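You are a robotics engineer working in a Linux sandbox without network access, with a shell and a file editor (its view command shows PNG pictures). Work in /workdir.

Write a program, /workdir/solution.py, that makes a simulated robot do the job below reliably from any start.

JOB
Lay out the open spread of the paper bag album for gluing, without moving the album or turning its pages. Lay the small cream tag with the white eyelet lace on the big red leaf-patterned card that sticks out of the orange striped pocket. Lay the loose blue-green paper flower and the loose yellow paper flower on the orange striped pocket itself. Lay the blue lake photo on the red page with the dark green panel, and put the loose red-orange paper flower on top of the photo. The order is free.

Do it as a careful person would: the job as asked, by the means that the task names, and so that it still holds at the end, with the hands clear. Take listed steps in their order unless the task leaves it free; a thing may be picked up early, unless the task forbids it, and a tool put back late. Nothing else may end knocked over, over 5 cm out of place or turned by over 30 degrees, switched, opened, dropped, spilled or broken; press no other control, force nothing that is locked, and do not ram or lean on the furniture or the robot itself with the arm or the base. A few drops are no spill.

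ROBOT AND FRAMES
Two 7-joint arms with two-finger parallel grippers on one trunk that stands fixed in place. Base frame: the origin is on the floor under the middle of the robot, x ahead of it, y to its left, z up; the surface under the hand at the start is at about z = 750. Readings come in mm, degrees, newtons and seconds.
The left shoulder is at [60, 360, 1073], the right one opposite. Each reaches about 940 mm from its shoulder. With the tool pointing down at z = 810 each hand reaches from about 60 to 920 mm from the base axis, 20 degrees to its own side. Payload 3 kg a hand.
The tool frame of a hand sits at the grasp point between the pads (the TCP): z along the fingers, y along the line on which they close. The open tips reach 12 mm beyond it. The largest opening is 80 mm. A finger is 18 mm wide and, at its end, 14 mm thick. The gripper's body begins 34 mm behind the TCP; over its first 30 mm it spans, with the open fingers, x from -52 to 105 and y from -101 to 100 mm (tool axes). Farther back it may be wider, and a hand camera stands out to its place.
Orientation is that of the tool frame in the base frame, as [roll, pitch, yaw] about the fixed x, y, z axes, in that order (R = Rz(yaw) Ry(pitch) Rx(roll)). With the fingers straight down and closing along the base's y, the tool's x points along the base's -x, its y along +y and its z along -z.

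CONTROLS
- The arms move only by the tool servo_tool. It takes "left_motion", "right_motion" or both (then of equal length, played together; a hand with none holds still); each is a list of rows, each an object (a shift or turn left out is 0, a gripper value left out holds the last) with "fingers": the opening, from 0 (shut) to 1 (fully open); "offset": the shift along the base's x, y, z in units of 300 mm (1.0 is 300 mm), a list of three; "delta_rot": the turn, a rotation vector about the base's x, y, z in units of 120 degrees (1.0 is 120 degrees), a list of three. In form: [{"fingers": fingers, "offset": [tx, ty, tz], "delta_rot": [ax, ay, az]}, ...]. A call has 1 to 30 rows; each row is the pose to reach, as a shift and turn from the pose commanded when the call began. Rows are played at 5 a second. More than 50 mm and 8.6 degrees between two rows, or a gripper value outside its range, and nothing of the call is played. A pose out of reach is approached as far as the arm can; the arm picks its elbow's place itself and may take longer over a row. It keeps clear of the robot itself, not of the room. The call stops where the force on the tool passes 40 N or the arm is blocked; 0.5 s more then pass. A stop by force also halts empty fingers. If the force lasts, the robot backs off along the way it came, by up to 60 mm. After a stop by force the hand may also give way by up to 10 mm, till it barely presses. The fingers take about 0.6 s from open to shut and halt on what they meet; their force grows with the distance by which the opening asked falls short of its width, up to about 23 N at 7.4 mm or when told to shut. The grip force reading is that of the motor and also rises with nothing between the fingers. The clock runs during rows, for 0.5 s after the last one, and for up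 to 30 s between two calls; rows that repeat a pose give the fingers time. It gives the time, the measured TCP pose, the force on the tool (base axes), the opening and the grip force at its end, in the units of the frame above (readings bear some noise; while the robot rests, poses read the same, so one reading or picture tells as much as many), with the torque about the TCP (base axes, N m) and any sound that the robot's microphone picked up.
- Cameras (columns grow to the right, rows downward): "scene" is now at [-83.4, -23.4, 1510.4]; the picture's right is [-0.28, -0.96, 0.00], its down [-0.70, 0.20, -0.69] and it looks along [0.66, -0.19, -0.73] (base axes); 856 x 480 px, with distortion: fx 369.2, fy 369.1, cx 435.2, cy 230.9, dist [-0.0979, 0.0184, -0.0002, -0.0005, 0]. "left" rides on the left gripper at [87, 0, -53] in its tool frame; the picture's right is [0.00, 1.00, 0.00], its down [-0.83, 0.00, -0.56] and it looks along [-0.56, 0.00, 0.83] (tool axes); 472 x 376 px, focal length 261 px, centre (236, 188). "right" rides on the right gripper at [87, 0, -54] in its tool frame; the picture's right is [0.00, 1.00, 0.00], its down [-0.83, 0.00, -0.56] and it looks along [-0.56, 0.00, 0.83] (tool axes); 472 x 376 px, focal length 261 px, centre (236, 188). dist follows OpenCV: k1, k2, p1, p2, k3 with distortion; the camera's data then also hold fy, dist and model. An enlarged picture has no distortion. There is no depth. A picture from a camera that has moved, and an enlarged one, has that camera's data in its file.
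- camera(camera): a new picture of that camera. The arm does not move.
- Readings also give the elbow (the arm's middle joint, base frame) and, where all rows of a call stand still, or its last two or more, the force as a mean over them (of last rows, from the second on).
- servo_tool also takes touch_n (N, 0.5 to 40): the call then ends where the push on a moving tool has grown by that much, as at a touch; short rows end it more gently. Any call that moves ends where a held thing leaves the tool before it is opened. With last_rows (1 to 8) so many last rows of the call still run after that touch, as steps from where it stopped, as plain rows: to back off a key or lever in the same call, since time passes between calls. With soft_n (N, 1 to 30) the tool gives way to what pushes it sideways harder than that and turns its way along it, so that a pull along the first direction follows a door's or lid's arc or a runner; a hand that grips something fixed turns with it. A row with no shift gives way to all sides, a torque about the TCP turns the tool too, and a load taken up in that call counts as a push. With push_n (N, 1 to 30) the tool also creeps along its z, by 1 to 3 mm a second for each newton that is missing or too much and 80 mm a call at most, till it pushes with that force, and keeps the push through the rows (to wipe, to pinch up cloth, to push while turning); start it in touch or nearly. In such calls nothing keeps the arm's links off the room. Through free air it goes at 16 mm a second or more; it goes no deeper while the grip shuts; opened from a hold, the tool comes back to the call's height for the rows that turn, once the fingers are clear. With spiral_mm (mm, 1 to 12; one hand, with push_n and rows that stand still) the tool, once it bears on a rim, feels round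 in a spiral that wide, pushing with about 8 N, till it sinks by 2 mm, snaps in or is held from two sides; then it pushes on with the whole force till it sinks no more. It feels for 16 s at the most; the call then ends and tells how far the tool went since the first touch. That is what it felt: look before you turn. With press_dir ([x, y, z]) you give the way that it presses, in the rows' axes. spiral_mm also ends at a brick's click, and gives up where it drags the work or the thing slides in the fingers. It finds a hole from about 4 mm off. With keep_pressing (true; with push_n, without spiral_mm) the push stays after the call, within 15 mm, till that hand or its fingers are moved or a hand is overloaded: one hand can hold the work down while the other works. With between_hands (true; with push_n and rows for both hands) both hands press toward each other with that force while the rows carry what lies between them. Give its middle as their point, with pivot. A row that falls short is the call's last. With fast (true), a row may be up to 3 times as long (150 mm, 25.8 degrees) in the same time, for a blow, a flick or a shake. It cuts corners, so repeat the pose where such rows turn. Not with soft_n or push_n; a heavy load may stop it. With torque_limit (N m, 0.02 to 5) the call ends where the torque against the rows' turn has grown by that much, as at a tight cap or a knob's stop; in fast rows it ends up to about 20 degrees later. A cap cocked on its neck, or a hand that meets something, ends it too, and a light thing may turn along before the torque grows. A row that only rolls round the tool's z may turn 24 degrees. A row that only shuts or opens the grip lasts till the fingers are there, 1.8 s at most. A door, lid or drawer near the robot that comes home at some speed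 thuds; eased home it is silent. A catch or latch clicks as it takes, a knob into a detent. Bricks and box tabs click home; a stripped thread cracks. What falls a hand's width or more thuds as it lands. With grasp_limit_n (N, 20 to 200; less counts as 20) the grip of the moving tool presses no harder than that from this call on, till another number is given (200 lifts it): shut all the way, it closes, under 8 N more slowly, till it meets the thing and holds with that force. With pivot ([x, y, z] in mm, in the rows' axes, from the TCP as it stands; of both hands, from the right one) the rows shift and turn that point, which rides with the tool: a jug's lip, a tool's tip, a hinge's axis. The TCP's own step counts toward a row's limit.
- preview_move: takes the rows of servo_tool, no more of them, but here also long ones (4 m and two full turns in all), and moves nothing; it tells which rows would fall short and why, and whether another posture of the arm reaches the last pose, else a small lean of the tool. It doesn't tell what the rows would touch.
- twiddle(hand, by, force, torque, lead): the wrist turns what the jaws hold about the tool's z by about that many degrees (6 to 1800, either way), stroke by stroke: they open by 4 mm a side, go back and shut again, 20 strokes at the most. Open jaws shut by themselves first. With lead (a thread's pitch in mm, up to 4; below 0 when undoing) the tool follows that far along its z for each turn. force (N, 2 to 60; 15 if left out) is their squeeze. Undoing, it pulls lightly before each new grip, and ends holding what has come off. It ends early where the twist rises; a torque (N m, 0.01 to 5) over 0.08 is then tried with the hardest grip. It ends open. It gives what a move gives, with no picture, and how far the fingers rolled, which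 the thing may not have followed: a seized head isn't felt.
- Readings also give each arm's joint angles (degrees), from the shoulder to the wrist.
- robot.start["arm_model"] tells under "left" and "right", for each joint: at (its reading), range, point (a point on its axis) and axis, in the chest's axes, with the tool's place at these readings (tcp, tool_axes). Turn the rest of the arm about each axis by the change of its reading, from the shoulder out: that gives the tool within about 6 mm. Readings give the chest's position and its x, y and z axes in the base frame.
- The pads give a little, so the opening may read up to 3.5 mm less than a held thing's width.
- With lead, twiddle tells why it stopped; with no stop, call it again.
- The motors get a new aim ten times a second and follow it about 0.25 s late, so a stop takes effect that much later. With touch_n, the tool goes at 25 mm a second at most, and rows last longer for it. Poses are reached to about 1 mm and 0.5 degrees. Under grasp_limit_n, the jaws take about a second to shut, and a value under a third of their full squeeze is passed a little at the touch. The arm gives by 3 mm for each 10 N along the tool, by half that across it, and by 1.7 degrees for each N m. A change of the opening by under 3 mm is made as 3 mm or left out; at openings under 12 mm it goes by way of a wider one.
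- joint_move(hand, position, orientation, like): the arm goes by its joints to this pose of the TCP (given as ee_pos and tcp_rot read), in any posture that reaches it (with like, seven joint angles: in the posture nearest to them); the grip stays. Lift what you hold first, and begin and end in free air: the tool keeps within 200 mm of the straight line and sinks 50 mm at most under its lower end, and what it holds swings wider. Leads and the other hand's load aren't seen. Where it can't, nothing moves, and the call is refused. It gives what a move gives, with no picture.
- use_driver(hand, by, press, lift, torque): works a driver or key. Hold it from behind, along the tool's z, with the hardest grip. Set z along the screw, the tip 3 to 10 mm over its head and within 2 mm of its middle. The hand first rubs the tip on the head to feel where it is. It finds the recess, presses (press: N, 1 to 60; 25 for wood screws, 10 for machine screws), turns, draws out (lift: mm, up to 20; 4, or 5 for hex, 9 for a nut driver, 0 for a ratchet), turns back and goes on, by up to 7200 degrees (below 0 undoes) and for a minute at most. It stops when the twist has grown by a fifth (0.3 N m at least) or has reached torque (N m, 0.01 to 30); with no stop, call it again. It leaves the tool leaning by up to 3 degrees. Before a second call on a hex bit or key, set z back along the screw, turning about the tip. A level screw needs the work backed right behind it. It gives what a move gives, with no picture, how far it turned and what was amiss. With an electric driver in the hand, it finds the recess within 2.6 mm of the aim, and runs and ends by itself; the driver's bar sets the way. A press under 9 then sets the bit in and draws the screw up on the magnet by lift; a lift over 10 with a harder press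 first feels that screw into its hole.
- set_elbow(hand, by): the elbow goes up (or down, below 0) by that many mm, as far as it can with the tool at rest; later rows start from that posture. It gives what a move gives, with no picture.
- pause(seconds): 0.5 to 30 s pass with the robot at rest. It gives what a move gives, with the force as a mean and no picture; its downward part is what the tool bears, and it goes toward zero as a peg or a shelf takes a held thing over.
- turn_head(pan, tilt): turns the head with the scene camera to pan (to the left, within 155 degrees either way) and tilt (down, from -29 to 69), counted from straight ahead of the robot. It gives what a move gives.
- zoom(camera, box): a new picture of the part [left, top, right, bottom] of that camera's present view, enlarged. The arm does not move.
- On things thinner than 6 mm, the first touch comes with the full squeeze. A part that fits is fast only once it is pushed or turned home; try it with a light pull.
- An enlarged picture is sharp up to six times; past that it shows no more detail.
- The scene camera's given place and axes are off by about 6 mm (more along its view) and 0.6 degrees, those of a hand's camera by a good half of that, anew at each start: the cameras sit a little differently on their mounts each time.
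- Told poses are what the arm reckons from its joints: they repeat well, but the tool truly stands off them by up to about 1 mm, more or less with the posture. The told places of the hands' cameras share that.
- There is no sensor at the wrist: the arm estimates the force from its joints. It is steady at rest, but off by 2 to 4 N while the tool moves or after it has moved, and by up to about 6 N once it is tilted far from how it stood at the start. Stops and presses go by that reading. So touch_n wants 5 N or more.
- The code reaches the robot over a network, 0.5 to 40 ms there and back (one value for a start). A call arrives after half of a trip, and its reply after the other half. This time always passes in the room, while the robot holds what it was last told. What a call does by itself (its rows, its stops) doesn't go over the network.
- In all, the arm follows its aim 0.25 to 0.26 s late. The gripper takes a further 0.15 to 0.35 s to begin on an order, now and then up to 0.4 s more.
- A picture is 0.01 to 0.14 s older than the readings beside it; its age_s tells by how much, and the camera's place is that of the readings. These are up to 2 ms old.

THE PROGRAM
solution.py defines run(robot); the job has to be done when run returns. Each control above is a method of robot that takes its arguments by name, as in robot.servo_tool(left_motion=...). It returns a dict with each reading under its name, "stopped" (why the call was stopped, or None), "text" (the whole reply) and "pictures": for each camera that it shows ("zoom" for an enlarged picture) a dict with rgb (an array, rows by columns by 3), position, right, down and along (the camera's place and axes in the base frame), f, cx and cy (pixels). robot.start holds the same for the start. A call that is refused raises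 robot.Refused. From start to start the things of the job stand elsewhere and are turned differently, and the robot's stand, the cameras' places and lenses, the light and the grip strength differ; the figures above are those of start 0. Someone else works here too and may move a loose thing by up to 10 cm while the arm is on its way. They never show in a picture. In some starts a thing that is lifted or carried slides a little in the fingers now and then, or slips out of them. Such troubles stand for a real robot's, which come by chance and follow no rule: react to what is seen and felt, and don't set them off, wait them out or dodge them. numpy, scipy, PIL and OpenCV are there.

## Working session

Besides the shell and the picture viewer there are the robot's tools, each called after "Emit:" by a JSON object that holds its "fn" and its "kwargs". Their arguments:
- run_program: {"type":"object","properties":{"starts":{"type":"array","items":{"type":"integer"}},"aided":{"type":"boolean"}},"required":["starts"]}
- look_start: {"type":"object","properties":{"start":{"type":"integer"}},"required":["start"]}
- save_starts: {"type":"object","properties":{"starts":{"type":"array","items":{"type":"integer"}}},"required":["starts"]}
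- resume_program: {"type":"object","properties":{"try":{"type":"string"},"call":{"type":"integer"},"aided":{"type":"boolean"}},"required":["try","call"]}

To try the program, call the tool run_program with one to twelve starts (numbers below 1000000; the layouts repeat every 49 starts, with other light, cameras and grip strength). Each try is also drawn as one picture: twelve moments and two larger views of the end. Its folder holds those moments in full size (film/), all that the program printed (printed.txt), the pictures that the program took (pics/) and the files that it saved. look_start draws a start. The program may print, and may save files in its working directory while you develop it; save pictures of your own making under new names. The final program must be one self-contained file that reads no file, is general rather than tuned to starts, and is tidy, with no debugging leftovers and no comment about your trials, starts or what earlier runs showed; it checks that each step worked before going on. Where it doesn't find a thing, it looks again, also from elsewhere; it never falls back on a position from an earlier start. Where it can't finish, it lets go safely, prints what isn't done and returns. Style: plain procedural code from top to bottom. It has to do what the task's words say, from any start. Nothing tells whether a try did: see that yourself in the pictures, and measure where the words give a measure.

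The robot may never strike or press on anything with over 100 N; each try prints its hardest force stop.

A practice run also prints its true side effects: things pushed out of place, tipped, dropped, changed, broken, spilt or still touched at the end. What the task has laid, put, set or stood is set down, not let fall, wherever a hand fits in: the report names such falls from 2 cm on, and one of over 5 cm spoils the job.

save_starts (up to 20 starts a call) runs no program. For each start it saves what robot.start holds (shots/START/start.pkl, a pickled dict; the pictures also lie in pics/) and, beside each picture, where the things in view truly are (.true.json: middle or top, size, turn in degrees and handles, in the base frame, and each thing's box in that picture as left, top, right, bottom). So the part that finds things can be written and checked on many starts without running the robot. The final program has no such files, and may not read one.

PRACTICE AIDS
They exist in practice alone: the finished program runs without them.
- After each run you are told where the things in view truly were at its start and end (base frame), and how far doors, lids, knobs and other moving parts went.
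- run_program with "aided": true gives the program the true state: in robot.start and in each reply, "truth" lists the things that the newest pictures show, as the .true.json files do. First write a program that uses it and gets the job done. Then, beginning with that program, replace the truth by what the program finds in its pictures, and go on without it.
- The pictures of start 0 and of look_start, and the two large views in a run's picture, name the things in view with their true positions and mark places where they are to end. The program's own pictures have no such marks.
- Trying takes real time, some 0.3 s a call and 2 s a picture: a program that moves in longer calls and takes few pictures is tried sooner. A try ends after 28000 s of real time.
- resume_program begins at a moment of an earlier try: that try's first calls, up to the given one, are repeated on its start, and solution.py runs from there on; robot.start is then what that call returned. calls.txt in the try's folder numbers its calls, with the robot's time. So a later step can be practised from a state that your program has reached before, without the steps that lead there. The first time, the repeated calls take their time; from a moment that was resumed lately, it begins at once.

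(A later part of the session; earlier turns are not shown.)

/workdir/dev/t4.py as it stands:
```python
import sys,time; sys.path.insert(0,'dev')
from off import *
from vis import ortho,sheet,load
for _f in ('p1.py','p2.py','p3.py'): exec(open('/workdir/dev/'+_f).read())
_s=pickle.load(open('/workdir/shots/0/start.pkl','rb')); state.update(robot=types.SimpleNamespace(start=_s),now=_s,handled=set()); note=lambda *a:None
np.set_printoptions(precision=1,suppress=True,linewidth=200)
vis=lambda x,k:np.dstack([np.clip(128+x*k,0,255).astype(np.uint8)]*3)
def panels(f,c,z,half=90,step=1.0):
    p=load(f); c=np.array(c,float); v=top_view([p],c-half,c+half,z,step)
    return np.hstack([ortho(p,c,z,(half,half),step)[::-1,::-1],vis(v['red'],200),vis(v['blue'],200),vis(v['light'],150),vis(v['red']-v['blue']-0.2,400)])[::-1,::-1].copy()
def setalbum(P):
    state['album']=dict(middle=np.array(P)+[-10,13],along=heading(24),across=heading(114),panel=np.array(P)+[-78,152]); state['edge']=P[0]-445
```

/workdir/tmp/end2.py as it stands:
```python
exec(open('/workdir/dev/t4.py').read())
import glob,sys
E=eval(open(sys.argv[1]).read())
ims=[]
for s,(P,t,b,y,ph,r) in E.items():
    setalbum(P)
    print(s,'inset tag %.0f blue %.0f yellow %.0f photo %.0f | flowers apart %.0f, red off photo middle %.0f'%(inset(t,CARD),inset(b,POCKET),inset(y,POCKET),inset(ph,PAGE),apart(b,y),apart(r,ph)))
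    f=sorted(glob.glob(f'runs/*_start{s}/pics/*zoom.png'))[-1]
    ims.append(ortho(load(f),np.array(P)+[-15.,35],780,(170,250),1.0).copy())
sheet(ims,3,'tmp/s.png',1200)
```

View /workdir/tmp/s.png

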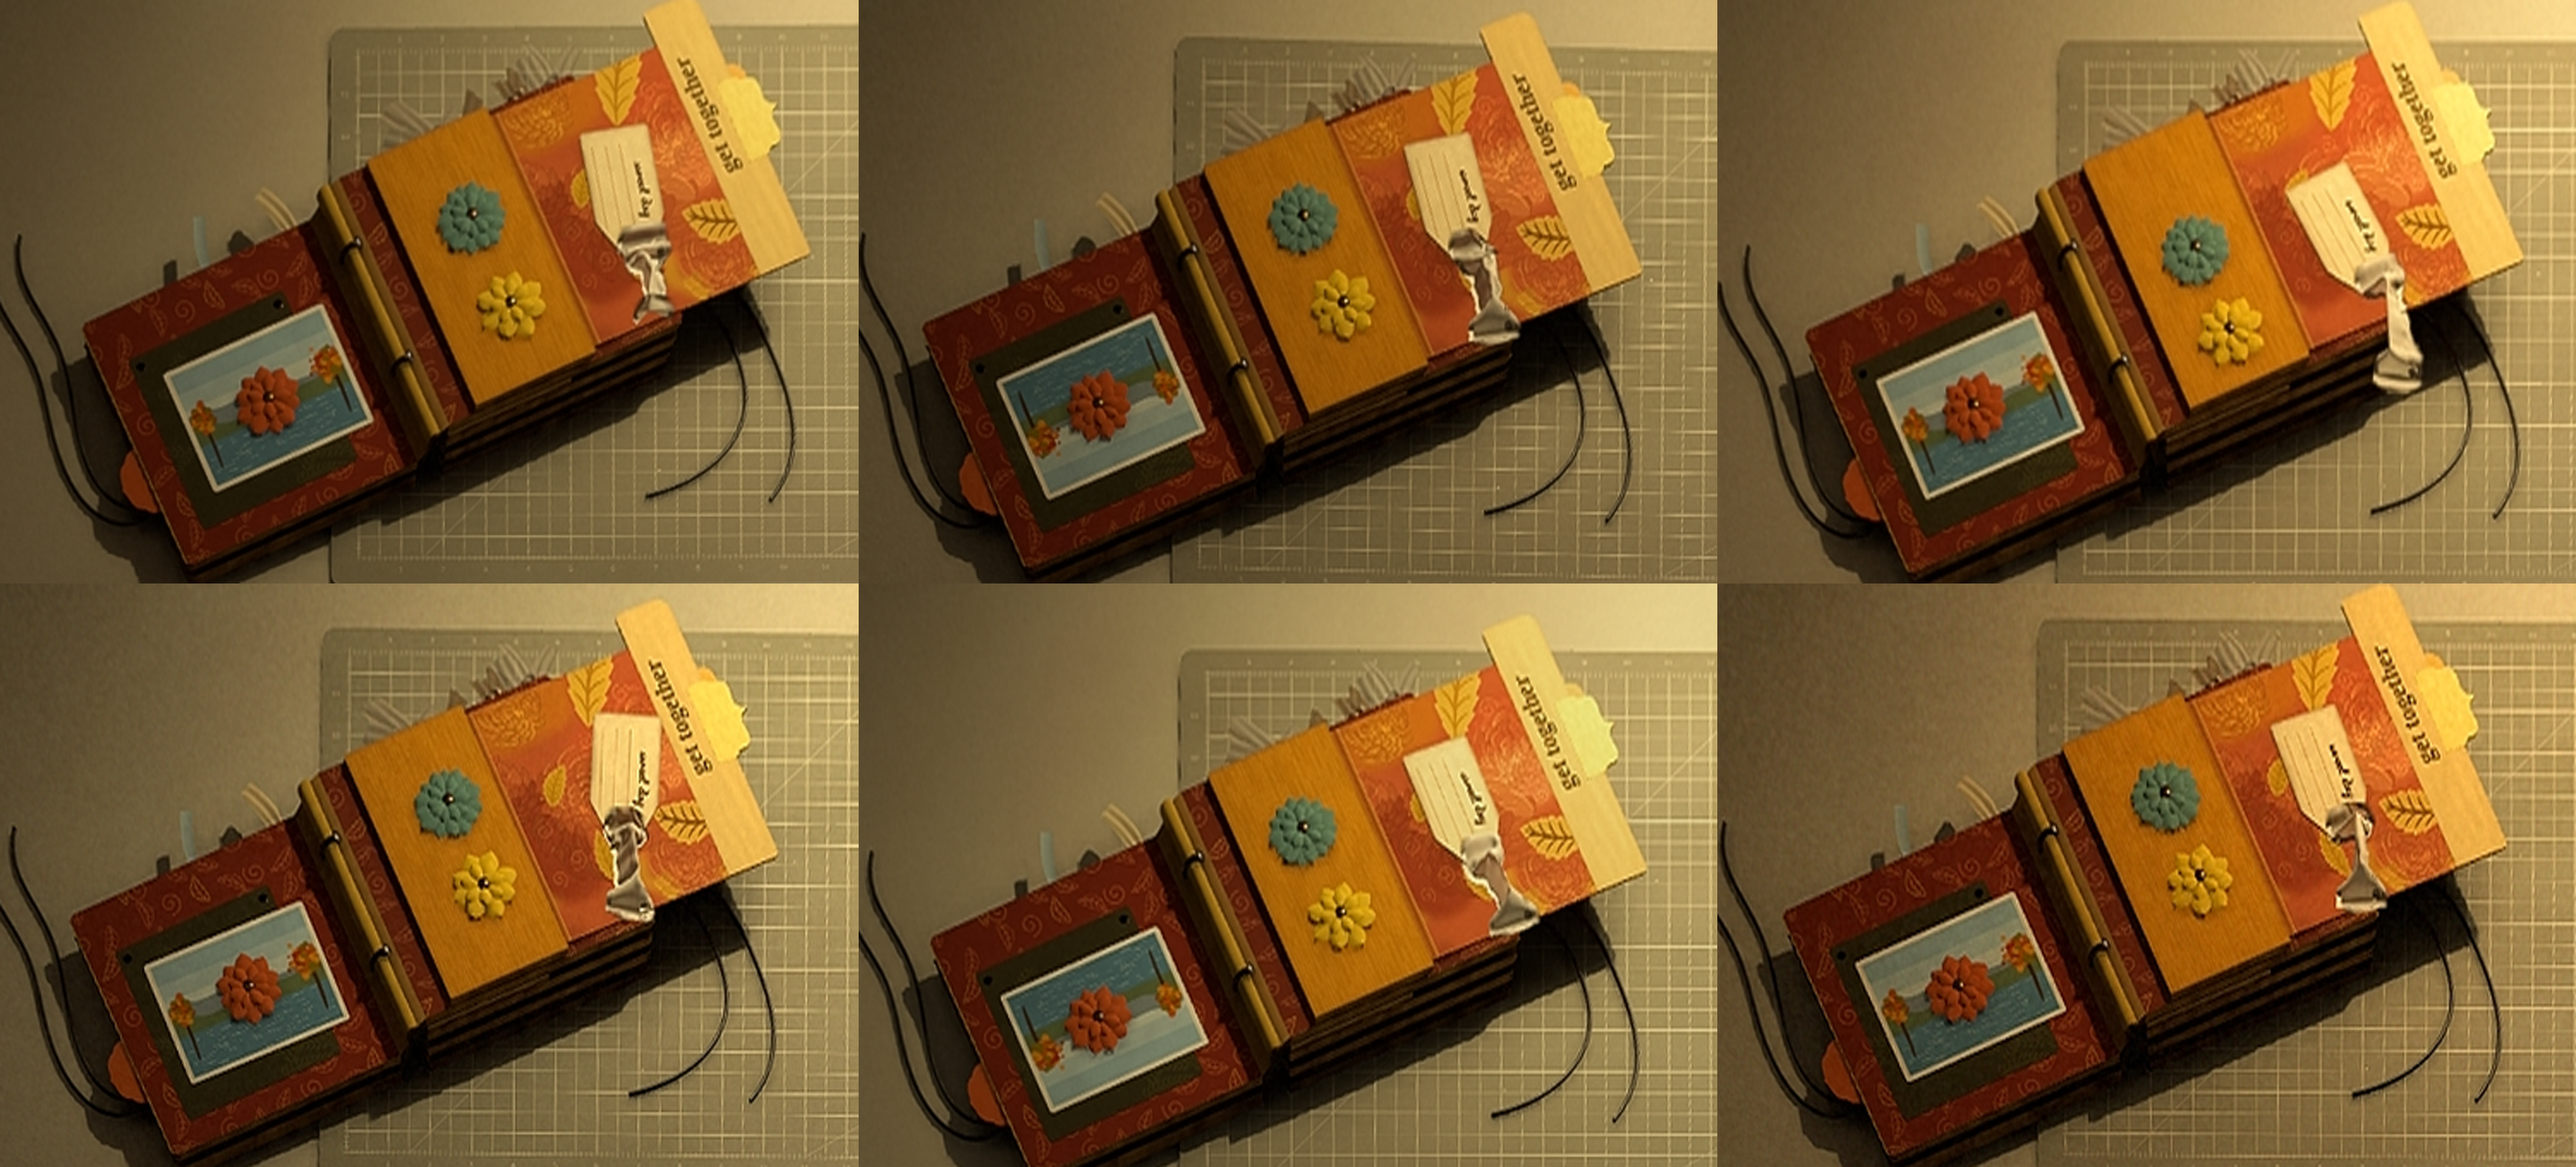

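Emit:
{"fn": "run_program", "kwargs": {"starts": [228,243,250,258,265,272,281,303,316,323]}}

```text
start 228: the program ran to its end; ended at 312 s after 180 calls; force stops 1, the hardest at 40 N; side effects: none; picture: runs/051_start228/film.png
truly, at the start (base frame, mm): paper flower middle [632.0, 226.0, 752.0], turned -173.0 degrees; striped album page middle [810.0, -83.0, 782.0], turned to -0.0 degrees (shut 0.0, open 180.0); lace tag middle [545.0, -329.0, 751.0], turned 41.0 degrees; floral pull-out card middle [854.0, -161.0, 784.0], turned -66.0 degrees; old lake photo middle [446.0, 114.0, 750.0], turned 20.0 degrees; red album page middle [744.0, 63.0, 766.0], turned to 180.5 degrees (shut 0.0, open 180.0); paper flower middle [518.0, 26.0, 752.0], turned -22.0 degrees; paper flower middle [437.0, 9.0, 752.0], turned -176.0 degrees; chipboard card middle [695.0, 295.0, 750.0], turned -87.0 degrees; eyelet lace middle [585.0, -292.0, 754.0], its own corners [[574.0, -320.0, 759.0], [614.0, -289.0, 754.0], [598.0, -264.0, 755.0], [553.0, -298.0, 757.0]], 72% lying open; album tie middle [743.0, 181.0, 752.0]; album tie middle [762.0, 174.0, 752.0]; journal card middle [735.0, 80.0, 766.0], turned 114.0 degrees; chipboard tag middle [685.0, 430.0, 750.0], turned -2.0 degrees; chipboard card middle [790.0, 300.0, 750.0], turned -94.0 degrees; album cover middle [742.0, 63.0, 756.0], turned to 180.5 degrees (shut 0.0, open 180.0)
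truly, at the end (base frame, mm): paper flower middle [829.0, -60.0, 790.0], turned 167.0 degrees; striped album page middle [810.0, -83.0, 782.0], turned to -0.0 degrees (shut 0.0, open 180.0); lace tag middle [842.0, -157.0, 785.0], turned -176.0 degrees; floral pull-out card middle [854.0, -161.0, 784.0], turned -66.0 degrees; old lake photo middle [735.0, 58.0, 769.0], turned -67.0 degrees; red album page middle [744.0, 63.0, 766.0], turned to 180.5 degrees (shut 0.0, open 180.0); paper flower middle [781.0, -81.0, 790.0], turned -41.0 degrees; paper flower middle [737.0, 58.0, 772.0], turned -178.0 degrees; colored pencil middle [485.0, 684.0, 753.0], turned -117.0 degrees; colored pencil middle [498.0, 751.0, 753.0], turned -103.0 degrees; rubber stamp middle [675.0, -525.0, 764.0], turned -84.0 degrees; colored pencil middle [505.0, 795.0, 753.0], turned -97.0 degrees; torn blotted tag middle [678.0, 565.0, 750.0], turned -76.0 degrees; chipboard tag middle [685.0, 430.0, 750.0], turned -2.0 degrees; embosser crank middle [698.0, -790.0, 867.0], turned to 0.0 degrees (shut 0.0, open 1800.0); rubber stamp middle [735.0, -522.0, 764.0], turned -95.0 degrees
truly, parts that move: striped album page turns from 0 (shut) to 180 (open) degrees: -0 at the start, -0 to -0 on the way, -0 at the end; red album page turns from 0 (shut) to 180 (open) degrees: 180.5 at the start, 180.5 to 180.5 on the way, 180.5 at the end; album cover turns from 0 (shut) to 180 (open) degrees: 180.5 at the start, 180.1 to 180.5 on the way, 180.5 at the end; embosser crank turns from 0 (shut) to 1800 (open) degrees: 0 at the start, 0 to 0 on the way, 0 at the end; olive album page turns from 0 (shut) to 180 (open) degrees: -0 at the start, -0 to -0 on the way, -0 at the end; brown album page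 turns from 0 (shut) to 180 (open) degrees: -0 at the start, -0 to -0 on the way, -0 at the end
photo: stopped in row 6 (left hand): the force on the tool passed its limit at 40 N (the readings are from after the stop); the commanded pose is now the measured one
All five things lie in their places.

start 243: the program ran to its end; ended at 312 s after 169 calls; force stops 0; side effects: none; picture: runs/051_start243/film.png
truly, at the start (base frame, mm): paper flower middle [467.0, 56.0, 752.0], turned 120.0 degrees; striped album page middle [860.0, -33.0, 782.0], turned to -0.0 degrees (shut 0.0, open 180.0); lace tag middle [505.0, -319.0, 751.0], turned 175.0 degrees; floral pull-out card middle [904.0, -111.0, 784.0], turned -66.0 degrees; old lake photo middle [480.0, 441.0, 750.0], turned -110.0 degrees; red album page middle [794.0, 113.0, 766.0], turned to 180.5 degrees (shut 0.0, open 180.0); paper flower middle [429.0, -102.0, 752.0], turned 1.0 degrees; paper flower middle [499.0, -69.0, 752.0], turned -167.0 degrees; eyelet lace middle [451.0, -316.0, 754.0], its own corners [[479.0, -305.0, 759.0], [429.0, -297.0, 754.0], [422.0, -326.0, 755.0], [477.0, -334.0, 757.0]], 72% lying open; journal card middle [785.0, 130.0, 766.0], turned 114.0 degrees; album tie middle [793.0, 231.0, 752.0]; album cover middle [792.0, 113.0, 756.0], turned to 180.5 degrees (shut 0.0, open 180.0); chipboard card middle [745.0, 345.0, 750.0], turned -87.0 degrees; album tie middle [812.0, 224.0, 752.0]; album tie middle [809.0, -157.0, 753.0]; rubber stamp middle [725.0, -475.0, 764.0], turned -84.0 degrees
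truly, at the end (base frame, mm): paper flower middle [852.0, -19.0, 790.0], turned 97.0 degrees; striped album page middle [860.0, -33.0, 782.0], turned to -0.0 degrees (shut 0.0, open 180.0); lace tag middle [872.0, -117.0, 785.0], turned -173.0 degrees; floral pull-out card middle [905.0, -111.0, 784.0], turned -66.0 degrees; old lake photo middle [784.0, 103.0, 769.0], turned 114.0 degrees; red album page middle [794.0, 113.0, 766.0], turned to 180.5 degrees (shut 0.0, open 180.0); paper flower middle [801.0, -42.0, 790.0], turned -11.0 degrees; paper flower middle [778.0, 101.0, 772.0], turned -130.0 degrees; colored pencil middle [535.0, 734.0, 753.0], turned -117.0 degrees; colored pencil middle [548.0, 801.0, 753.0], turned -103.0 degrees; rubber stamp middle [725.0, -475.0, 764.0], turned -84.0 degrees; embosser crank middle [748.0, -740.0, 867.0], turned to 0.0 degrees (shut 0.0, open 1800.0); chipboard offcut middle [542.0, -848.0, 752.0], turned -42.0 degrees; torn blotted tag middle [728.0, 615.0, 750.0], turned -76.0 degrees; chipboard offcut middle [540.0, -850.0, 750.0], turned -78.0 degrees; colored pencil middle [555.0, 845.0, 753.0], turned -97.0 degrees
truly, parts that move: striped album page turns from 0 (shut) to 180 (open) degrees: -0 at the start, -0 to -0 on the way, -0 at the end; red album page turns from 0 (shut) to 180 (open) degrees: 180.5 at the start, 180.5 to 180.5 on the way, 180.5 at the end; album cover turns from 0 (shut) to 180 (open) degrees: 180.5 at the start, 180.5 to 180.5 on the way, 180.5 at the end; embosser crank turns from 0 (shut) to 1800 (open) degrees: 0 at the start, 0 to 0 on the way, 0 at the end; olive album page turns from 0 (shut) to 180 (open) degrees: -0 at the start, -0 to -0 on the way, -0 at the end; brown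 album page turns from 0 (shut) to 180 (open) degrees: -0 at the start, -0 to -0 on the way, -0 at the end
All five things lie in their places.

start 250: the program ran to its end; ended at 258 s after 148 calls; force stops 0; side effects: none; picture: runs/051_start250/film.png
truly, at the start (base frame, mm): paper flower middle [451.0, 204.0, 752.0], turned -112.0 degrees; striped album page middle [760.0, -33.0, 782.0], turned to -0.0 degrees (shut 0.0, open 180.0); lace tag middle [467.0, -392.0, 751.0], turned -27.0 degrees; floral pull-out card middle [804.0, -112.0, 784.0], turned -66.0 degrees; old lake photo middle [384.0, 7.0, 750.0], turned 54.0 degrees; red album page middle [694.0, 113.0, 766.0], turned to 180.5 degrees (shut 0.0, open 180.0); paper flower middle [514.0, 63.0, 752.0], turned -91.0 degrees; paper flower middle [544.0, -89.0, 752.0], turned 34.0 degrees; journal card middle [685.0, 129.0, 766.0], turned 114.0 degrees; album tie middle [693.0, 231.0, 752.0]; album cover middle [692.0, 113.0, 756.0], turned to 180.5 degrees (shut 0.0, open 180.0); album tie middle [712.0, 223.0, 752.0]; chipboard card middle [645.0, 345.0, 750.0], turned -87.0 degrees; eyelet lace middle [516.0, -415.0, 754.0], its own corners [[486.0, -415.0, 759.0], [530.0, -441.0, 754.0], [547.0, -417.0, 755.0], [499.0, -388.0, 757.0]], 72% lying open; chipboard card middle [740.0, 350.0, 750.0], turned -94.0 degrees; album tie middle [709.0, -157.0, 753.0]
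truly, at the end (base frame, mm): paper flower middle [777.0, -12.0, 790.0], turned -91.0 degrees; striped album page middle [760.0, -33.0, 782.0], turned to -0.0 degrees (shut 0.0, open 180.0); lace tag middle [791.0, -102.0, 786.0], turned -161.0 degrees; floral pull-out card middle [803.0, -111.0, 784.0], turned -66.0 degrees; old lake photo middle [690.0, 110.0, 769.0], turned -67.0 degrees; red album page middle [694.0, 113.0, 766.0], turned to 180.5 degrees (shut 0.0, open 180.0); paper flower middle [733.0, -32.0, 790.0], turned -60.0 degrees; paper flower middle [692.0, 111.0, 772.0], turned 39.0 degrees; colored pencil middle [435.0, 734.0, 753.0], turned -117.0 degrees; rubber stamp middle [625.0, -475.0, 764.0], turned -84.0 degrees; embosser crank middle [647.0, -740.0, 867.0], turned to 0.0 degrees (shut 0.0, open 1800.0); torn blotted tag middle [628.0, 615.0, 750.0], turned -76.0 degrees; chipboard tag middle [635.0, 480.0, 750.0], turned -2.0 degrees; colored pencil middle [448.0, 801.0, 753.0], turned -103.0 degrees; rubber stamp middle [685.0, -472.0, 764.0], turned -95.0 degrees; colored pencil middle [456.0, 844.0, 753.0], turned -97.0 degrees
truly, parts that move: striped album page turns from 0 (shut) to 180 (open) degrees: -0 at the start, -0 to -0 on the way, -0 at the end; red album page turns from 0 (shut) to 180 (open) degrees: 180.5 at the start, 180.5 to 180.5 on the way, 180.5 at the end; album cover turns from 0 (shut) to 180 (open) degrees: 180.5 at the start, 179 to 180.5 on the way, 180.5 at the end; embosser crank turns from 0 (shut) to 1800 (open) degrees: 0 at the start, 0 to 0 on the way, 0 at the end; olive album page turns from 0 (shut) to 180 (open) degrees: -0 at the start, -0 to -0 on the way, -0 at the end; brown album page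 turns from 0 (shut) to 180 (open) degrees: -0 at the start, -0 to -0 on the way, -0 at the end; embosser pressure plate turns from 0 (shut) to 105 (open) degrees: -0 at the start, -0 to -0 on the way, -0 at the end; embosser bed slides from 0 (shut) to 188 (open) mm: 0 at the start, 0 to 0 on the way, 0 at the end
All five things lie in their places.

start 258: the program ran to its end; ended at 275 s after 158 calls; force stops 0; side effects: none; picture: runs/051_start258/film.png
truly, at the start (base frame, mm): paper flower middle [617.0, 158.0, 752.0], turned -132.0 degrees; striped album page middle [810.0, -33.0, 782.0], turned to -0.0 degrees (shut 0.0, open 180.0); lace tag middle [434.0, -259.0, 751.0], turned 159.0 degrees; floral pull-out card middle [854.0, -112.0, 784.0], turned -66.0 degrees; old lake photo middle [538.0, 134.0, 750.0], turned -94.0 degrees; red album page middle [744.0, 113.0, 766.0], turned to 180.5 degrees (shut 0.0, open 180.0); paper flower middle [518.0, -245.0, 752.0], turned -36.0 degrees; paper flower middle [482.0, -156.0, 752.0], turned 20.0 degrees; journal card middle [735.0, 129.0, 766.0], turned 114.0 degrees; album tie middle [743.0, 231.0, 752.0]; album cover middle [742.0, 113.0, 756.0], turned to 180.5 degrees (shut 0.0, open 180.0); album tie middle [762.0, 223.0, 752.0]; chipboard card middle [695.0, 345.0, 750.0], turned -87.0 degrees; rubber stamp middle [675.0, -475.0, 764.0], turned -84.0 degrees; rubber stamp middle [735.0, -472.0, 764.0], turned -95.0 degrees; chipboard card middle [790.0, 350.0, 750.0], turned -94.0 degrees
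truly, at the end (base frame, mm): paper flower middle [821.0, -9.0, 790.0], turned -105.0 degrees; striped album page middle [810.0, -33.0, 782.0], turned to -0.0 degrees (shut 0.0, open 180.0); lace tag middle [838.0, -100.0, 786.0], turned -164.0 degrees; floral pull-out card middle [854.0, -112.0, 784.0], turned -66.0 degrees; old lake photo middle [736.0, 106.0, 769.0], turned 114.0 degrees; red album page middle [744.0, 113.0, 766.0], turned to 180.5 degrees (shut 0.0, open 180.0); paper flower middle [772.0, -30.0, 790.0], turned -25.0 degrees; paper flower middle [733.0, 107.0, 772.0], turned 69.0 degrees; colored pencil middle [485.0, 734.0, 753.0], turned -117.0 degrees; rubber stamp middle [675.0, -475.0, 764.0], turned -84.0 degrees; colored pencil middle [498.0, 801.0, 753.0], turned -103.0 degrees; embosser crank middle [697.0, -740.0, 867.0], turned to 0.0 degrees (shut 0.0, open 1800.0); torn blotted tag middle [678.0, 615.0, 750.0], turned -76.0 degrees; chipboard tag middle [685.0, 480.0, 750.0], turned -2.0 degrees; chipboard offcut middle [492.0, -848.0, 752.0], turned -42.0 degrees; colored pencil middle [506.0, 844.0, 753.0], turned -97.0 degrees
truly, parts that move: striped album page turns from 0 (shut) to 180 (open) degrees: -0 at the start, -0 to -0 on the way, -0 at the end; red album page turns from 0 (shut) to 180 (open) degrees: 180.5 at the start, 180.5 to 180.5 on the way, 180.5 at the end; album cover turns from 0 (shut) to 180 (open) degrees: 180.5 at the start, 179.7 to 180.5 on the way, 180.5 at the end; embosser crank turns from 0 (shut) to 1800 (open) degrees: 0 at the start, 0 to 0 on the way, 0 at the end; olive album page turns from 0 (shut) to 180 (open) degrees: -0 at the start, -0 to -0 on the way, -0 at the end; brown album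 page turns from 0 (shut) to 180 (open) degrees: -0 at the start, -0 to -0 on the way, -0 at the end
All five things lie in their places.

start 265: the program ran to its end; ended at 271 s after 147 calls; force stops 0; side effects: none; picture: runs/051_start265/film.png
truly, at the start (base frame, mm): paper flower middle [437.0, 57.0, 752.0], turned -6.0 degrees; striped album page middle [860.0, -33.0, 782.0], turned to -0.0 degrees (shut 0.0, open 180.0); lace tag middle [534.0, -92.0, 751.0], turned 55.0 degrees; floral pull-out card middle [904.0, -112.0, 784.0], turned -66.0 degrees; old lake photo middle [461.0, 359.0, 750.0], turned -1.0 degrees; red album page middle [794.0, 113.0, 766.0], turned to 180.5 degrees (shut 0.0, open 180.0); paper flower middle [509.0, -333.0, 752.0], turned 2.0 degrees; paper flower middle [678.0, 97.0, 752.0], turned 62.0 degrees; eyelet lace middle [563.0, -46.0, 754.0], its own corners [[559.0, -76.0, 759.0], [590.0, -36.0, 754.0], [568.0, -16.0, 755.0], [534.0, -60.0, 757.0]], 72% lying open; album tie middle [809.0, -157.0, 753.0]; album tie middle [828.0, -180.0, 753.0]; chipboard card middle [745.0, 345.0, 750.0], turned -87.0 degrees; grid craft mat middle [859.0, -179.0, 751.0], turned -90.0 degrees; olive album page middle [857.0, -33.0, 773.0], turned to -0.0 degrees (shut 0.0, open 180.0); album tie middle [793.0, 231.0, 752.0]; brown album page middle [858.0, -33.0, 764.0], turned to -0.0 degrees (shut 0.0, open 180.0)
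truly, at the end (base frame, mm): paper flower middle [847.0, -23.0, 790.0], turned -31.0 degrees; striped album page middle [860.0, -33.0, 782.0], turned to -0.0 degrees (shut 0.0, open 180.0); lace tag middle [875.0, -116.0, 785.0], turned -170.0 degrees; floral pull-out card middle [903.0, -111.0, 784.0], turned -66.0 degrees; old lake photo middle [786.0, 110.0, 769.0], turned -66.0 degrees; red album page middle [794.0, 112.0, 766.0], turned to 180.5 degrees (shut 0.0, open 180.0); paper flower middle [800.0, -44.0, 790.0], turned 22.0 degrees; paper flower middle [781.0, 112.0, 772.0], turned 37.0 degrees; colored pencil middle [535.0, 734.0, 753.0], turned -117.0 degrees; colored pencil middle [548.0, 801.0, 753.0], turned -103.0 degrees; rubber stamp middle [725.0, -475.0, 764.0], turned -84.0 degrees; embosser crank middle [747.0, -740.0, 867.0], turned to 0.0 degrees (shut 0.0, open 1800.0); torn blotted tag middle [728.0, 615.0, 750.0], turned -76.0 degrees; chipboard offcut middle [542.0, -848.0, 752.0], turned -42.0 degrees; colored pencil middle [556.0, 844.0, 753.0], turned -97.0 degrees; chipboard offcut middle [540.0, -850.0, 750.0], turned -78.0 degrees
truly, parts that move: striped album page turns from 0 (shut) to 180 (open) degrees: -0 at the start, -0 to -0 on the way, -0 at the end; red album page turns from 0 (shut) to 180 (open) degrees: 180.5 at the start, 180.5 to 180.5 on the way, 180.5 at the end; olive album page turns from 0 (shut) to 180 (open) degrees: -0 at the start, -0 to -0 on the way, -0 at the end; brown album page turns from 0 (shut) to 180 (open) degrees: -0 at the start, -0 to -0 on the way, -0 at the end; embosser crank turns from 0 (shut) to 1800 (open) degrees: 0 at the start, 0 to 0 on the way, 0 at the end; album cover turns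 from 0 (shut) to 180 (open) degrees: 180.5 at the start, 179.4 to 180.5 on the way, 180.5 at the end
All five things lie in their places.

start 272: the program ran to its end; ended at 304 s after 170 calls; force stops 0; side effects: none; picture: runs/051_start272/film.png
truly, at the start (base frame, mm): paper flower middle [639.0, 144.0, 752.0], turned -178.0 degrees; striped album page middle [860.0, 17.0, 782.0], turned to -0.0 degrees (shut 0.0, open 180.0); lace tag middle [590.0, -290.0, 751.0], turned -130.0 degrees; floral pull-out card middle [904.0, -62.0, 784.0], turned -66.0 degrees; old lake photo middle [538.0, 261.0, 750.0], turned -20.0 degrees; red album page middle [794.0, 163.0, 766.0], turned to 180.5 degrees (shut 0.0, open 180.0); paper flower middle [633.0, -148.0, 752.0], turned 16.0 degrees; paper flower middle [461.0, 101.0, 752.0], turned -169.0 degrees; eyelet lace middle [557.0, -333.0, 754.0], its own corners [[564.0, -304.0, 759.0], [529.0, -340.0, 754.0], [549.0, -363.0, 755.0], [587.0, -322.0, 757.0]], 72% lying open; chipboard card middle [745.0, 395.0, 750.0], turned -87.0 degrees; journal card middle [785.0, 179.0, 766.0], turned 114.0 degrees; album tie middle [793.0, 281.0, 752.0]; album tie middle [812.0, 273.0, 752.0]; album cover middle [792.0, 163.0, 756.0], turned to 180.5 degrees (shut 0.0, open 180.0); chipboard card middle [840.0, 400.0, 750.0], turned -94.0 degrees; album tie middle [809.0, -107.0, 753.0]
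truly, at the end (base frame, mm): paper flower middle [849.0, 28.0, 790.0], turned -159.0 degrees; striped album page middle [860.0, 17.0, 782.0], turned to -0.0 degrees (shut 0.0, open 180.0); lace tag middle [875.0, -56.0, 786.0], turned -162.0 degrees; floral pull-out card middle [903.0, -60.0, 784.0], turned -66.0 degrees; old lake photo middle [787.0, 162.0, 769.0], turned -67.0 degrees; red album page middle [794.0, 163.0, 766.0], turned to 180.5 degrees (shut 0.0, open 180.0); paper flower middle [803.0, 8.0, 790.0], turned 23.0 degrees; paper flower middle [788.0, 164.0, 772.0], turned -138.0 degrees; colored pencil middle [535.0, 784.0, 753.0], turned -117.0 degrees; chipboard offcut middle [542.0, -798.0, 752.0], turned -42.0 degrees; chipboard offcut middle [540.0, -800.0, 750.0], turned -78.0 degrees; embosser crank middle [747.0, -690.0, 867.0], turned to 0.0 degrees (shut 0.0, open 1800.0); chipboard offcut middle [552.0, -808.0, 751.0], turned -112.0 degrees; rubber stamp middle [725.0, -425.0, 764.0], turned -84.0 degrees; chipboard tag middle [735.0, 530.0, 750.0], turned -2.0 degrees; colored pencil middle [548.0, 851.0, 753.0], turned -103.0 degrees
truly, parts that move: striped album page turns from 0 (shut) to 180 (open) degrees: -0 at the start, -0 to -0 on the way, -0 at the end; red album page turns from 0 (shut) to 180 (open) degrees: 180.5 at the start, 180.5 to 180.5 on the way, 180.5 at the end; album cover turns from 0 (shut) to 180 (open) degrees: 180.5 at the start, 179.9 to 180.5 on the way, 180.5 at the end; embosser crank turns from 0 (shut) to 1800 (open) degrees: 0 at the start, 0 to 0 on the way, 0 at the end; olive album page turns from 0 (shut) to 180 (open) degrees: -0 at the start, -0 to -0 on the way, -0 at the end; brown album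 page turns from 0 (shut) to 180 (open) degrees: -0 at the start, -0 to -0 on the way, -0 at the end
All five things lie in their places.

start 281: the program ran to its end; ended at 289 s after 156 calls; force stops 0; side effects: none; picture: runs/051_start281/film.png
truly, at the start (base frame, mm): paper flower middle [632.0, 257.0, 752.0], turned -85.0 degrees; striped album page middle [810.0, -33.0, 782.0], turned to -0.0 degrees (shut 0.0, open 180.0); lace tag middle [463.0, -297.0, 751.0], turned 65.0 degrees; floral pull-out card middle [854.0, -112.0, 784.0], turned -66.0 degrees; old lake photo middle [405.0, 244.0, 750.0], turned -70.0 degrees; red album page middle [744.0, 113.0, 766.0], turned to 180.5 degrees (shut 0.0, open 180.0); paper flower middle [501.0, 88.0, 752.0], turned -125.0 degrees; paper flower middle [406.0, -102.0, 752.0], turned -15.0 degrees; eyelet lace middle [484.0, -248.0, 754.0], its own corners [[485.0, -277.0, 759.0], [509.0, -233.0, 754.0], [484.0, -217.0, 755.0], [458.0, -266.0, 757.0]], 72% lying open; chipboard card middle [695.0, 345.0, 750.0], turned -87.0 degrees; album tie middle [743.0, 231.0, 752.0]; album tie middle [759.0, -157.0, 753.0]; album tie middle [762.0, 223.0, 752.0]; journal card middle [735.0, 129.0, 766.0], turned 114.0 degrees; album tie middle [778.0, -180.0, 753.0]; album cover middle [742.0, 113.0, 756.0], turned to 180.5 degrees (shut 0.0, open 180.0)
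truly, at the end (base frame, mm): paper flower middle [826.0, -11.0, 790.0], turned -76.0 degrees; striped album page middle [810.0, -33.0, 782.0], turned to -0.0 degrees (shut 0.0, open 180.0); lace tag middle [839.0, -101.0, 786.0], turned -163.0 degrees; floral pull-out card middle [854.0, -111.0, 784.0], turned -66.0 degrees; old lake photo middle [739.0, 108.0, 769.0], turned -66.0 degrees; red album page middle [743.0, 113.0, 766.0], turned to 180.5 degrees (shut 0.0, open 180.0); paper flower middle [777.0, -31.0, 790.0], turned -146.0 degrees; paper flower middle [736.0, 109.0, 772.0], turned 36.0 degrees; colored pencil middle [485.0, 734.0, 753.0], turned -117.0 degrees; rubber stamp middle [675.0, -475.0, 764.0], turned -84.0 degrees; colored pencil middle [498.0, 801.0, 753.0], turned -103.0 degrees; embosser crank middle [697.0, -740.0, 867.0], turned to 0.0 degrees (shut 0.0, open 1800.0); torn blotted tag middle [678.0, 615.0, 750.0], turned -76.0 degrees; chipboard tag middle [685.0, 480.0, 750.0], turned -2.0 degrees; chipboard offcut middle [492.0, -848.0, 752.0], turned -42.0 degrees; colored pencil middle [506.0, 844.0, 753.0], turned -97.0 degrees
truly, parts that move: striped album page turns from 0 (shut) to 180 (open) degrees: -0 at the start, -0 to -0 on the way, -0 at the end; red album page turns from 0 (shut) to 180 (open) degrees: 180.5 at the start, 180.5 to 180.5 on the way, 180.5 at the end; album cover turns from 0 (shut) to 180 (open) degrees: 180.5 at the start, 179.9 to 180.5 on the way, 180.5 at the end; olive album page turns from 0 (shut) to 180 (open) degrees: -0 at the start, -0 to -0 on the way, -0 at the end; embosser crank turns from 0 (shut) to 1800 (open) degrees: 0 at the start, 0 to 0 on the way, 0 at the end; brown album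 page turns from 0 (shut) to 180 (open) degrees: -0 at the start, -0 to -0 on the way, -0 at the end
All five things lie in their places.

start 303: the program ran to its end; ended at 314 s after 176 calls; force stops 0; side effects: none; picture: runs/051_start303/film.png
truly, at the start (base frame, mm): paper flower middle [448.0, -27.0, 752.0], turned -25.0 degrees; striped album page middle [860.0, 17.0, 782.0], turned to -0.0 degrees (shut 0.0, open 180.0); lace tag middle [516.0, -218.0, 751.0], turned -95.0 degrees; floral pull-out card middle [904.0, -62.0, 784.0], turned -66.0 degrees; old lake photo middle [507.0, 451.0, 750.0], turned -127.0 degrees; red album page middle [794.0, 163.0, 766.0], turned to 180.5 degrees (shut 0.0, open 180.0); paper flower middle [548.0, 69.0, 752.0], turned 123.0 degrees; paper flower middle [653.0, 199.0, 752.0], turned 162.0 degrees; eyelet lace middle [513.0, -272.0, 754.0], its own corners [[502.0, -244.0, 759.0], [494.0, -294.0, 754.0], [523.0, -301.0, 755.0], [531.0, -246.0, 757.0]], 72% lying open; album tie middle [809.0, -107.0, 753.0]; journal card middle [785.0, 179.0, 766.0], turned 114.0 degrees; chipboard card middle [745.0, 395.0, 750.0], turned -87.0 degrees; album tie middle [828.0, -130.0, 753.0]; album tie middle [793.0, 281.0, 752.0]; album cover middle [792.0, 163.0, 756.0], turned to 180.5 degrees (shut 0.0, open 180.0); album tie middle [812.0, 273.0, 752.0]
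truly, at the end (base frame, mm): paper flower middle [848.0, 27.0, 790.0], turned 19.0 degrees; striped album page middle [860.0, 17.0, 782.0], turned to -0.0 degrees (shut 0.0, open 180.0); lace tag middle [876.0, -66.0, 785.0], turned -170.0 degrees; floral pull-out card middle [903.0, -61.0, 784.0], turned -66.0 degrees; old lake photo middle [788.0, 158.0, 769.0], turned 113.0 degrees; red album page middle [794.0, 163.0, 766.0], turned to 180.5 degrees (shut 0.0, open 180.0); paper flower middle [801.0, 5.0, 790.0], turned 157.0 degrees; paper flower middle [787.0, 159.0, 772.0], turned 177.0 degrees; colored pencil middle [535.0, 784.0, 753.0], turned -117.0 degrees; chipboard offcut middle [542.0, -798.0, 752.0], turned -42.0 degrees; chipboard offcut middle [540.0, -800.0, 750.0], turned -78.0 degrees; embosser crank middle [747.0, -690.0, 867.0], turned to 0.0 degrees (shut 0.0, open 1800.0); chipboard offcut middle [552.0, -808.0, 751.0], turned -112.0 degrees; rubber stamp middle [725.0, -425.0, 764.0], turned -84.0 degrees; chipboard tag middle [735.0, 530.0, 750.0], turned -2.0 degrees; colored pencil middle [548.0, 851.0, 753.0], turned -103.0 degrees
truly, parts that move: striped album page turns from 0 (shut) to 180 (open) degrees: -0 at the start, -0 to 0.1 on the way, -0 at the end; red album page turns from 0 (shut) to 180 (open) degrees: 180.5 at the start, 180.5 to 180.5 on the way, 180.5 at the end; album cover turns from 0 (shut) to 180 (open) degrees: 180.5 at the start, 179.6 to 180.5 on the way, 180.5 at the end; olive album page turns from 0 (shut) to 180 (open) degrees: -0 at the start, -0 to 0.1 on the way, -0 at the end; brown album page turns from 0 (shut) to 180 (open) degrees: -0 at the start, -0 to 0.1 on the way, -0 at the end; embosser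 crank turns from 0 (shut) to 1800 (open) degrees: 0 at the start, 0 to 0 on the way, 0 at the end
yellow flower: it slipped out of the fingers
yellow flower: it slipped out of the fingers
All five things lie in their places.

start 316: the program ran to its end; ended at 277 s after 149 calls; force stops 0; side effects: none; picture: runs/051_start316/film.png
truly, at the start (base frame, mm): paper flower middle [578.0, -121.0, 752.0], turned 67.0 degrees; striped album page middle [810.0, -33.0, 782.0], turned to -0.0 degrees (shut 0.0, open 180.0); lace tag middle [501.0, -78.0, 751.0], turned 39.0 degrees; floral pull-out card middle [854.0, -112.0, 784.0], turned -66.0 degrees; old lake photo middle [468.0, 122.0, 750.0], turned 16.0 degrees; red album page middle [744.0, 113.0, 766.0], turned to 180.5 degrees (shut 0.0, open 180.0); paper flower middle [480.0, -303.0, 752.0], turned -129.0 degrees; paper flower middle [555.0, -286.0, 752.0], turned 75.0 degrees; journal card middle [735.0, 129.0, 766.0], turned 114.0 degrees; album cover middle [742.0, 113.0, 756.0], turned to 180.5 degrees (shut 0.0, open 180.0); album tie middle [743.0, 231.0, 752.0]; album tie middle [762.0, 223.0, 752.0]; olive album page middle [807.0, -33.0, 773.0], turned to -0.0 degrees (shut 0.0, open 180.0); eyelet lace middle [541.0, -42.0, 754.0], its own corners [[529.0, -70.0, 759.0], [570.0, -40.0, 754.0], [555.0, -15.0, 755.0], [509.0, -47.0, 757.0]], 72% lying open; brown album page middle [808.0, -33.0, 764.0], turned to -0.0 degrees (shut 0.0, open 180.0); paper bag album middle [806.0, -30.0, 767.0], turned -66.0 degrees
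truly, at the end (base frame, mm): paper flower middle [820.0, -11.0, 790.0], turned 82.0 degrees; striped album page middle [810.0, -33.0, 782.0], turned to -0.0 degrees (shut 0.0, open 180.0); lace tag middle [832.0, -92.0, 786.0], turned -149.0 degrees; floral pull-out card middle [853.0, -111.0, 784.0], turned -66.0 degrees; old lake photo middle [737.0, 108.0, 769.0], turned -66.0 degrees; red album page middle [744.0, 113.0, 766.0], turned to 180.5 degrees (shut 0.0, open 180.0); paper flower middle [768.0, -34.0, 790.0], turned -113.0 degrees; paper flower middle [734.0, 107.0, 772.0], turned 105.0 degrees; colored pencil middle [485.0, 734.0, 753.0], turned -117.0 degrees; rubber stamp middle [675.0, -475.0, 764.0], turned -84.0 degrees; colored pencil middle [498.0, 801.0, 753.0], turned -103.0 degrees; embosser crank middle [697.0, -740.0, 867.0], turned to 0.0 degrees (shut 0.0, open 1800.0); torn blotted tag middle [678.0, 615.0, 750.0], turned -76.0 degrees; chipboard tag middle [685.0, 480.0, 750.0], turned -2.0 degrees; chipboard offcut middle [492.0, -848.0, 752.0], turned -42.0 degrees; colored pencil middle [506.0, 844.0, 753.0], turned -97.0 degrees
truly, parts that move: striped album page turns from 0 (shut) to 180 (open) degrees: -0 at the start, -0 to -0 on the way, -0 at the end; red album page turns from 0 (shut) to 180 (open) degrees: 180.5 at the start, 180.5 to 180.5 on the way, 180.5 at the end; album cover turns from 0 (shut) to 180 (open) degrees: 180.5 at the start, 179.8 to 180.5 on the way, 180.5 at the end; olive album page turns from 0 (shut) to 180 (open) degrees: -0 at the start, -0 to -0 on the way, -0 at the end; brown album page turns from 0 (shut) to 180 (open) degrees: -0 at the start, -0 to -0 on the way, -0 at the end; embosser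 crank turns from 0 (shut) to 1800 (open) degrees: 0 at the start, 0 to 0 on the way, 0 at the end
All five things lie in their places.

start 323: the program ran to its end; ended at 318 s after 182 calls; force stops 1, the hardest at 40 N; side effects: none; picture: runs/051_start323/film.png
truly, at the start (base frame, mm): paper flower middle [577.0, -31.0, 752.0], turned -82.0 degrees; striped album page middle [810.0, 17.0, 782.0], turned to -0.0 degrees (shut 0.0, open 180.0); lace tag middle [480.0, -215.0, 751.0], turned -14.0 degrees; floral pull-out card middle [854.0, -62.0, 784.0], turned -66.0 degrees; old lake photo middle [531.0, 283.0, 750.0], turned 161.0 degrees; red album page middle [744.0, 163.0, 766.0], turned to 180.5 degrees (shut 0.0, open 180.0); paper flower middle [467.0, -61.0, 752.0], turned 51.0 degrees; paper flower middle [423.0, 76.0, 752.0], turned -137.0 degrees; eyelet lace middle [532.0, -226.0, 754.0], its own corners [[504.0, -233.0, 759.0], [552.0, -248.0, 754.0], [563.0, -220.0, 755.0], [510.0, -203.0, 757.0]], 72% lying open; journal card middle [735.0, 179.0, 766.0], turned 114.0 degrees; album cover middle [742.0, 163.0, 756.0], turned to 180.5 degrees (shut 0.0, open 180.0); album tie middle [743.0, 281.0, 752.0]; album tie middle [759.0, -107.0, 753.0]; album tie middle [762.0, 273.0, 752.0]; chipboard card middle [695.0, 395.0, 750.0], turned -87.0 degrees; album tie middle [778.0, -130.0, 753.0]
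truly, at the end (base frame, mm): paper flower middle [821.0, 39.0, 790.0], turned -53.0 degrees; striped album page middle [810.0, 17.0, 782.0], turned to -0.0 degrees (shut 0.0, open 180.0); lace tag middle [837.0, -52.0, 786.0], turned -156.0 degrees; floral pull-out card middle [854.0, -61.0, 784.0], turned -66.0 degrees; old lake photo middle [736.0, 159.0, 769.0], turned 114.0 degrees; red album page middle [744.0, 163.0, 766.0], turned to 180.5 degrees (shut 0.0, open 180.0); paper flower middle [773.0, 17.0, 790.0], turned 96.0 degrees; paper flower middle [733.0, 159.0, 772.0], turned -101.0 degrees; embosser crank middle [697.0, -690.0, 867.0], turned to 0.0 degrees (shut 0.0, open 1800.0); colored pencil middle [485.0, 784.0, 753.0], turned -117.0 degrees; chipboard offcut middle [492.0, -798.0, 752.0], turned -42.0 degrees; chipboard offcut middle [490.0, -800.0, 750.0], turned -78.0 degrees; chipboard tag middle [685.0, 530.0, 750.0], turned -2.0 degrees; chipboard offcut middle [502.0, -808.0, 751.0], turned -112.0 degrees; rubber stamp middle [675.0, -425.0, 764.0], turned -84.0 degrees; torn blotted tag middle [678.0, 665.0, 750.0], turned -76.0 degrees
truly, parts that move: striped album page turns from 0 (shut) to 180 (open) degrees: -0 at the start, -0 to -0 on the way, -0 at the end; red album page turns from 0 (shut) to 180 (open) degrees: 180.5 at the start, 180.5 to 180.5 on the way, 180.5 at the end; album cover turns from 0 (shut) to 180 (open) degrees: 180.5 at the start, 179.9 to 180.5 on the way, 180.5 at the end; embosser crank turns from 0 (shut) to 1800 (open) degrees: 0 at the start, 0 to 0 on the way, 0 at the end; olive album page turns from 0 (shut) to 180 (open) degrees: -0 at the start, -0 to -0 on the way, -0 at the end; brown album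 page turns from 0 (shut) to 180 (open) degrees: -0 at the start, -0 to -0 on the way, -0 at the end
All five things lie in their places.
```

```bash
cd /workdir && cat > tmp/e2.txt <<'E'
{228:((810,-83),(842,-157),(829,-60),(781,-81),(735,58),(737,58)),
243:((860,-33),(872,-117),(852,-19),(801,-42),(784,103),(778,101)),
250:((760,-33),(791,-102),(777,-12),(733,-32),(690,110),(692,111)),
258:((810,-33),(838,-100),(821,-9),(772,-30),(736,106),(733,107)),
265:((860,-33),(875,-116),(847,-23),(800,-44),(786,110),(781,112)),
272:((860,17),(875,-56),(849,28),(803,8),(787,162),(788,164)),
281:((810,-33),(839,-101),(826,-11),(777,-31),(739,108),(736,109)),
303:((860,17),(876,-66),(848,27),(801,5),(788,158),(787,159)),
316:((810,-33),(832,-92),(820,-11),(768,-34),(737,108),(734,107)),
323:((810,17),(837,-52),(821,39),(773,17),(736,159),(733,159))}
E
sed -i 's/sheet(ims,3,.*/sheet(ims,4,"tmp\/s.png",400)/' tmp/end2.py; python3 tmp/end2.py tmp/e2.txt; python3 -c "
from PIL import Image; print(Image.open('tmp/s.png').size)"; sed -n 60,125p runs/051_start228/calls.txt | tr '\n' ';' | cut -c1-1800
```

```text
228 inset tag 43 blue 35 yellow 36 photo 63 | flowers apart 52, red off photo middle 2
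243 inset tag 42 blue 38 yellow 24 photo 59 | flowers apart 56, red off photo middle 6
250 inset tag 48 blue 34 yellow 34 photo 63 | flowers apart 48, red off photo middle 2
258 inset tag 47 blue 36 yellow 36 photo 61 | flowers apart 53, red off photo middle 3
265 inset tag 42 blue 36 yellow 23 photo 65 | flowers apart 51, red off photo middle 5
272 inset tag 47 blue 37 yellow 26 photo 66 | flowers apart 50, red off photo middle 2
281 inset tag 48 blue 36 yellow 37 photo 62 | flowers apart 53, red off photo middle 3
303 inset tag 42 blue 36 yellow 23 photo 62 | flowers apart 52, red off photo middle 1
316 inset tag 37 blue 38 yellow 38 photo 63 | flowers apart 57, red off photo middle 3
323 inset tag 48 blue 38 yellow 37 photo 64 | flowers apart 53, red off photo middle 3
(1600, 816)
60 99.2 s zoom;61 99.2 s zoom;62 99.2 s zoom;63 103.4 s joint_move;64 103.4 s camera;65 104.8 s servo_tool;66 104.8 s camera;67 106.0 s servo_tool;68 111.6 s servo_tool;69 112.3 s servo_tool;70 113.8 s servo_tool;71 115.0 s servo_tool;72 116.9 s servo_tool;73 117.8 s servo_tool;74 119.5 s servo_tool;75 120.4 s servo_tool;76 121.5 s servo_tool;77 122.8 s servo_tool;78 125.7 s joint_move;79 125.7 s zoom;80 125.7 s zoom;81 125.7 s zoom;82 129.7 s joint_move;83 129.7 s camera;84 132.4 s joint_move;85 132.4 s camera;86 133.8 s servo_tool;87 133.8 s camera;88 134.7 s servo_tool;89 141.3 s servo_tool;90 142.2 s servo_tool;91 143.8 s servo_tool;92 145.6 s servo_tool;93 147.9 s joint_move;94 147.9 s zoom;95 147.9 s zoom;96 148.0 s zoom;97 152.1 s joint_move;98 152.1 s camera;99 155.0 s joint_move;100 155.0 s camera;101 156.4 s servo_tool;102 156.4 s camera;103 157.4 s servo_tool;104 162.2 s servo_tool;105 163.1 s servo_tool;106 169.6 s servo_tool;107 172.7 s servo_tool;108 173.8 s servo_tool;109 175.2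 s servo_tool;110 175.2 s camera;111 178.5 s servo_tool;112 178.5 s camera;113 179.5 s servo_tool;114 184.3 s servo_tool;115 185.2 s servo_tool;116 188.9 s servo_tool;117 190.1 s servo_tool;118 191.4 s servo_tool;119 191.4 s camera;120 194.1 s joint_move;121 196.2 s servo_tool;122 201.0 s servo_tool;123 205.1 s servo_tool;124 209.2 s servo_tool;125 210.3 s servo_tool;
```

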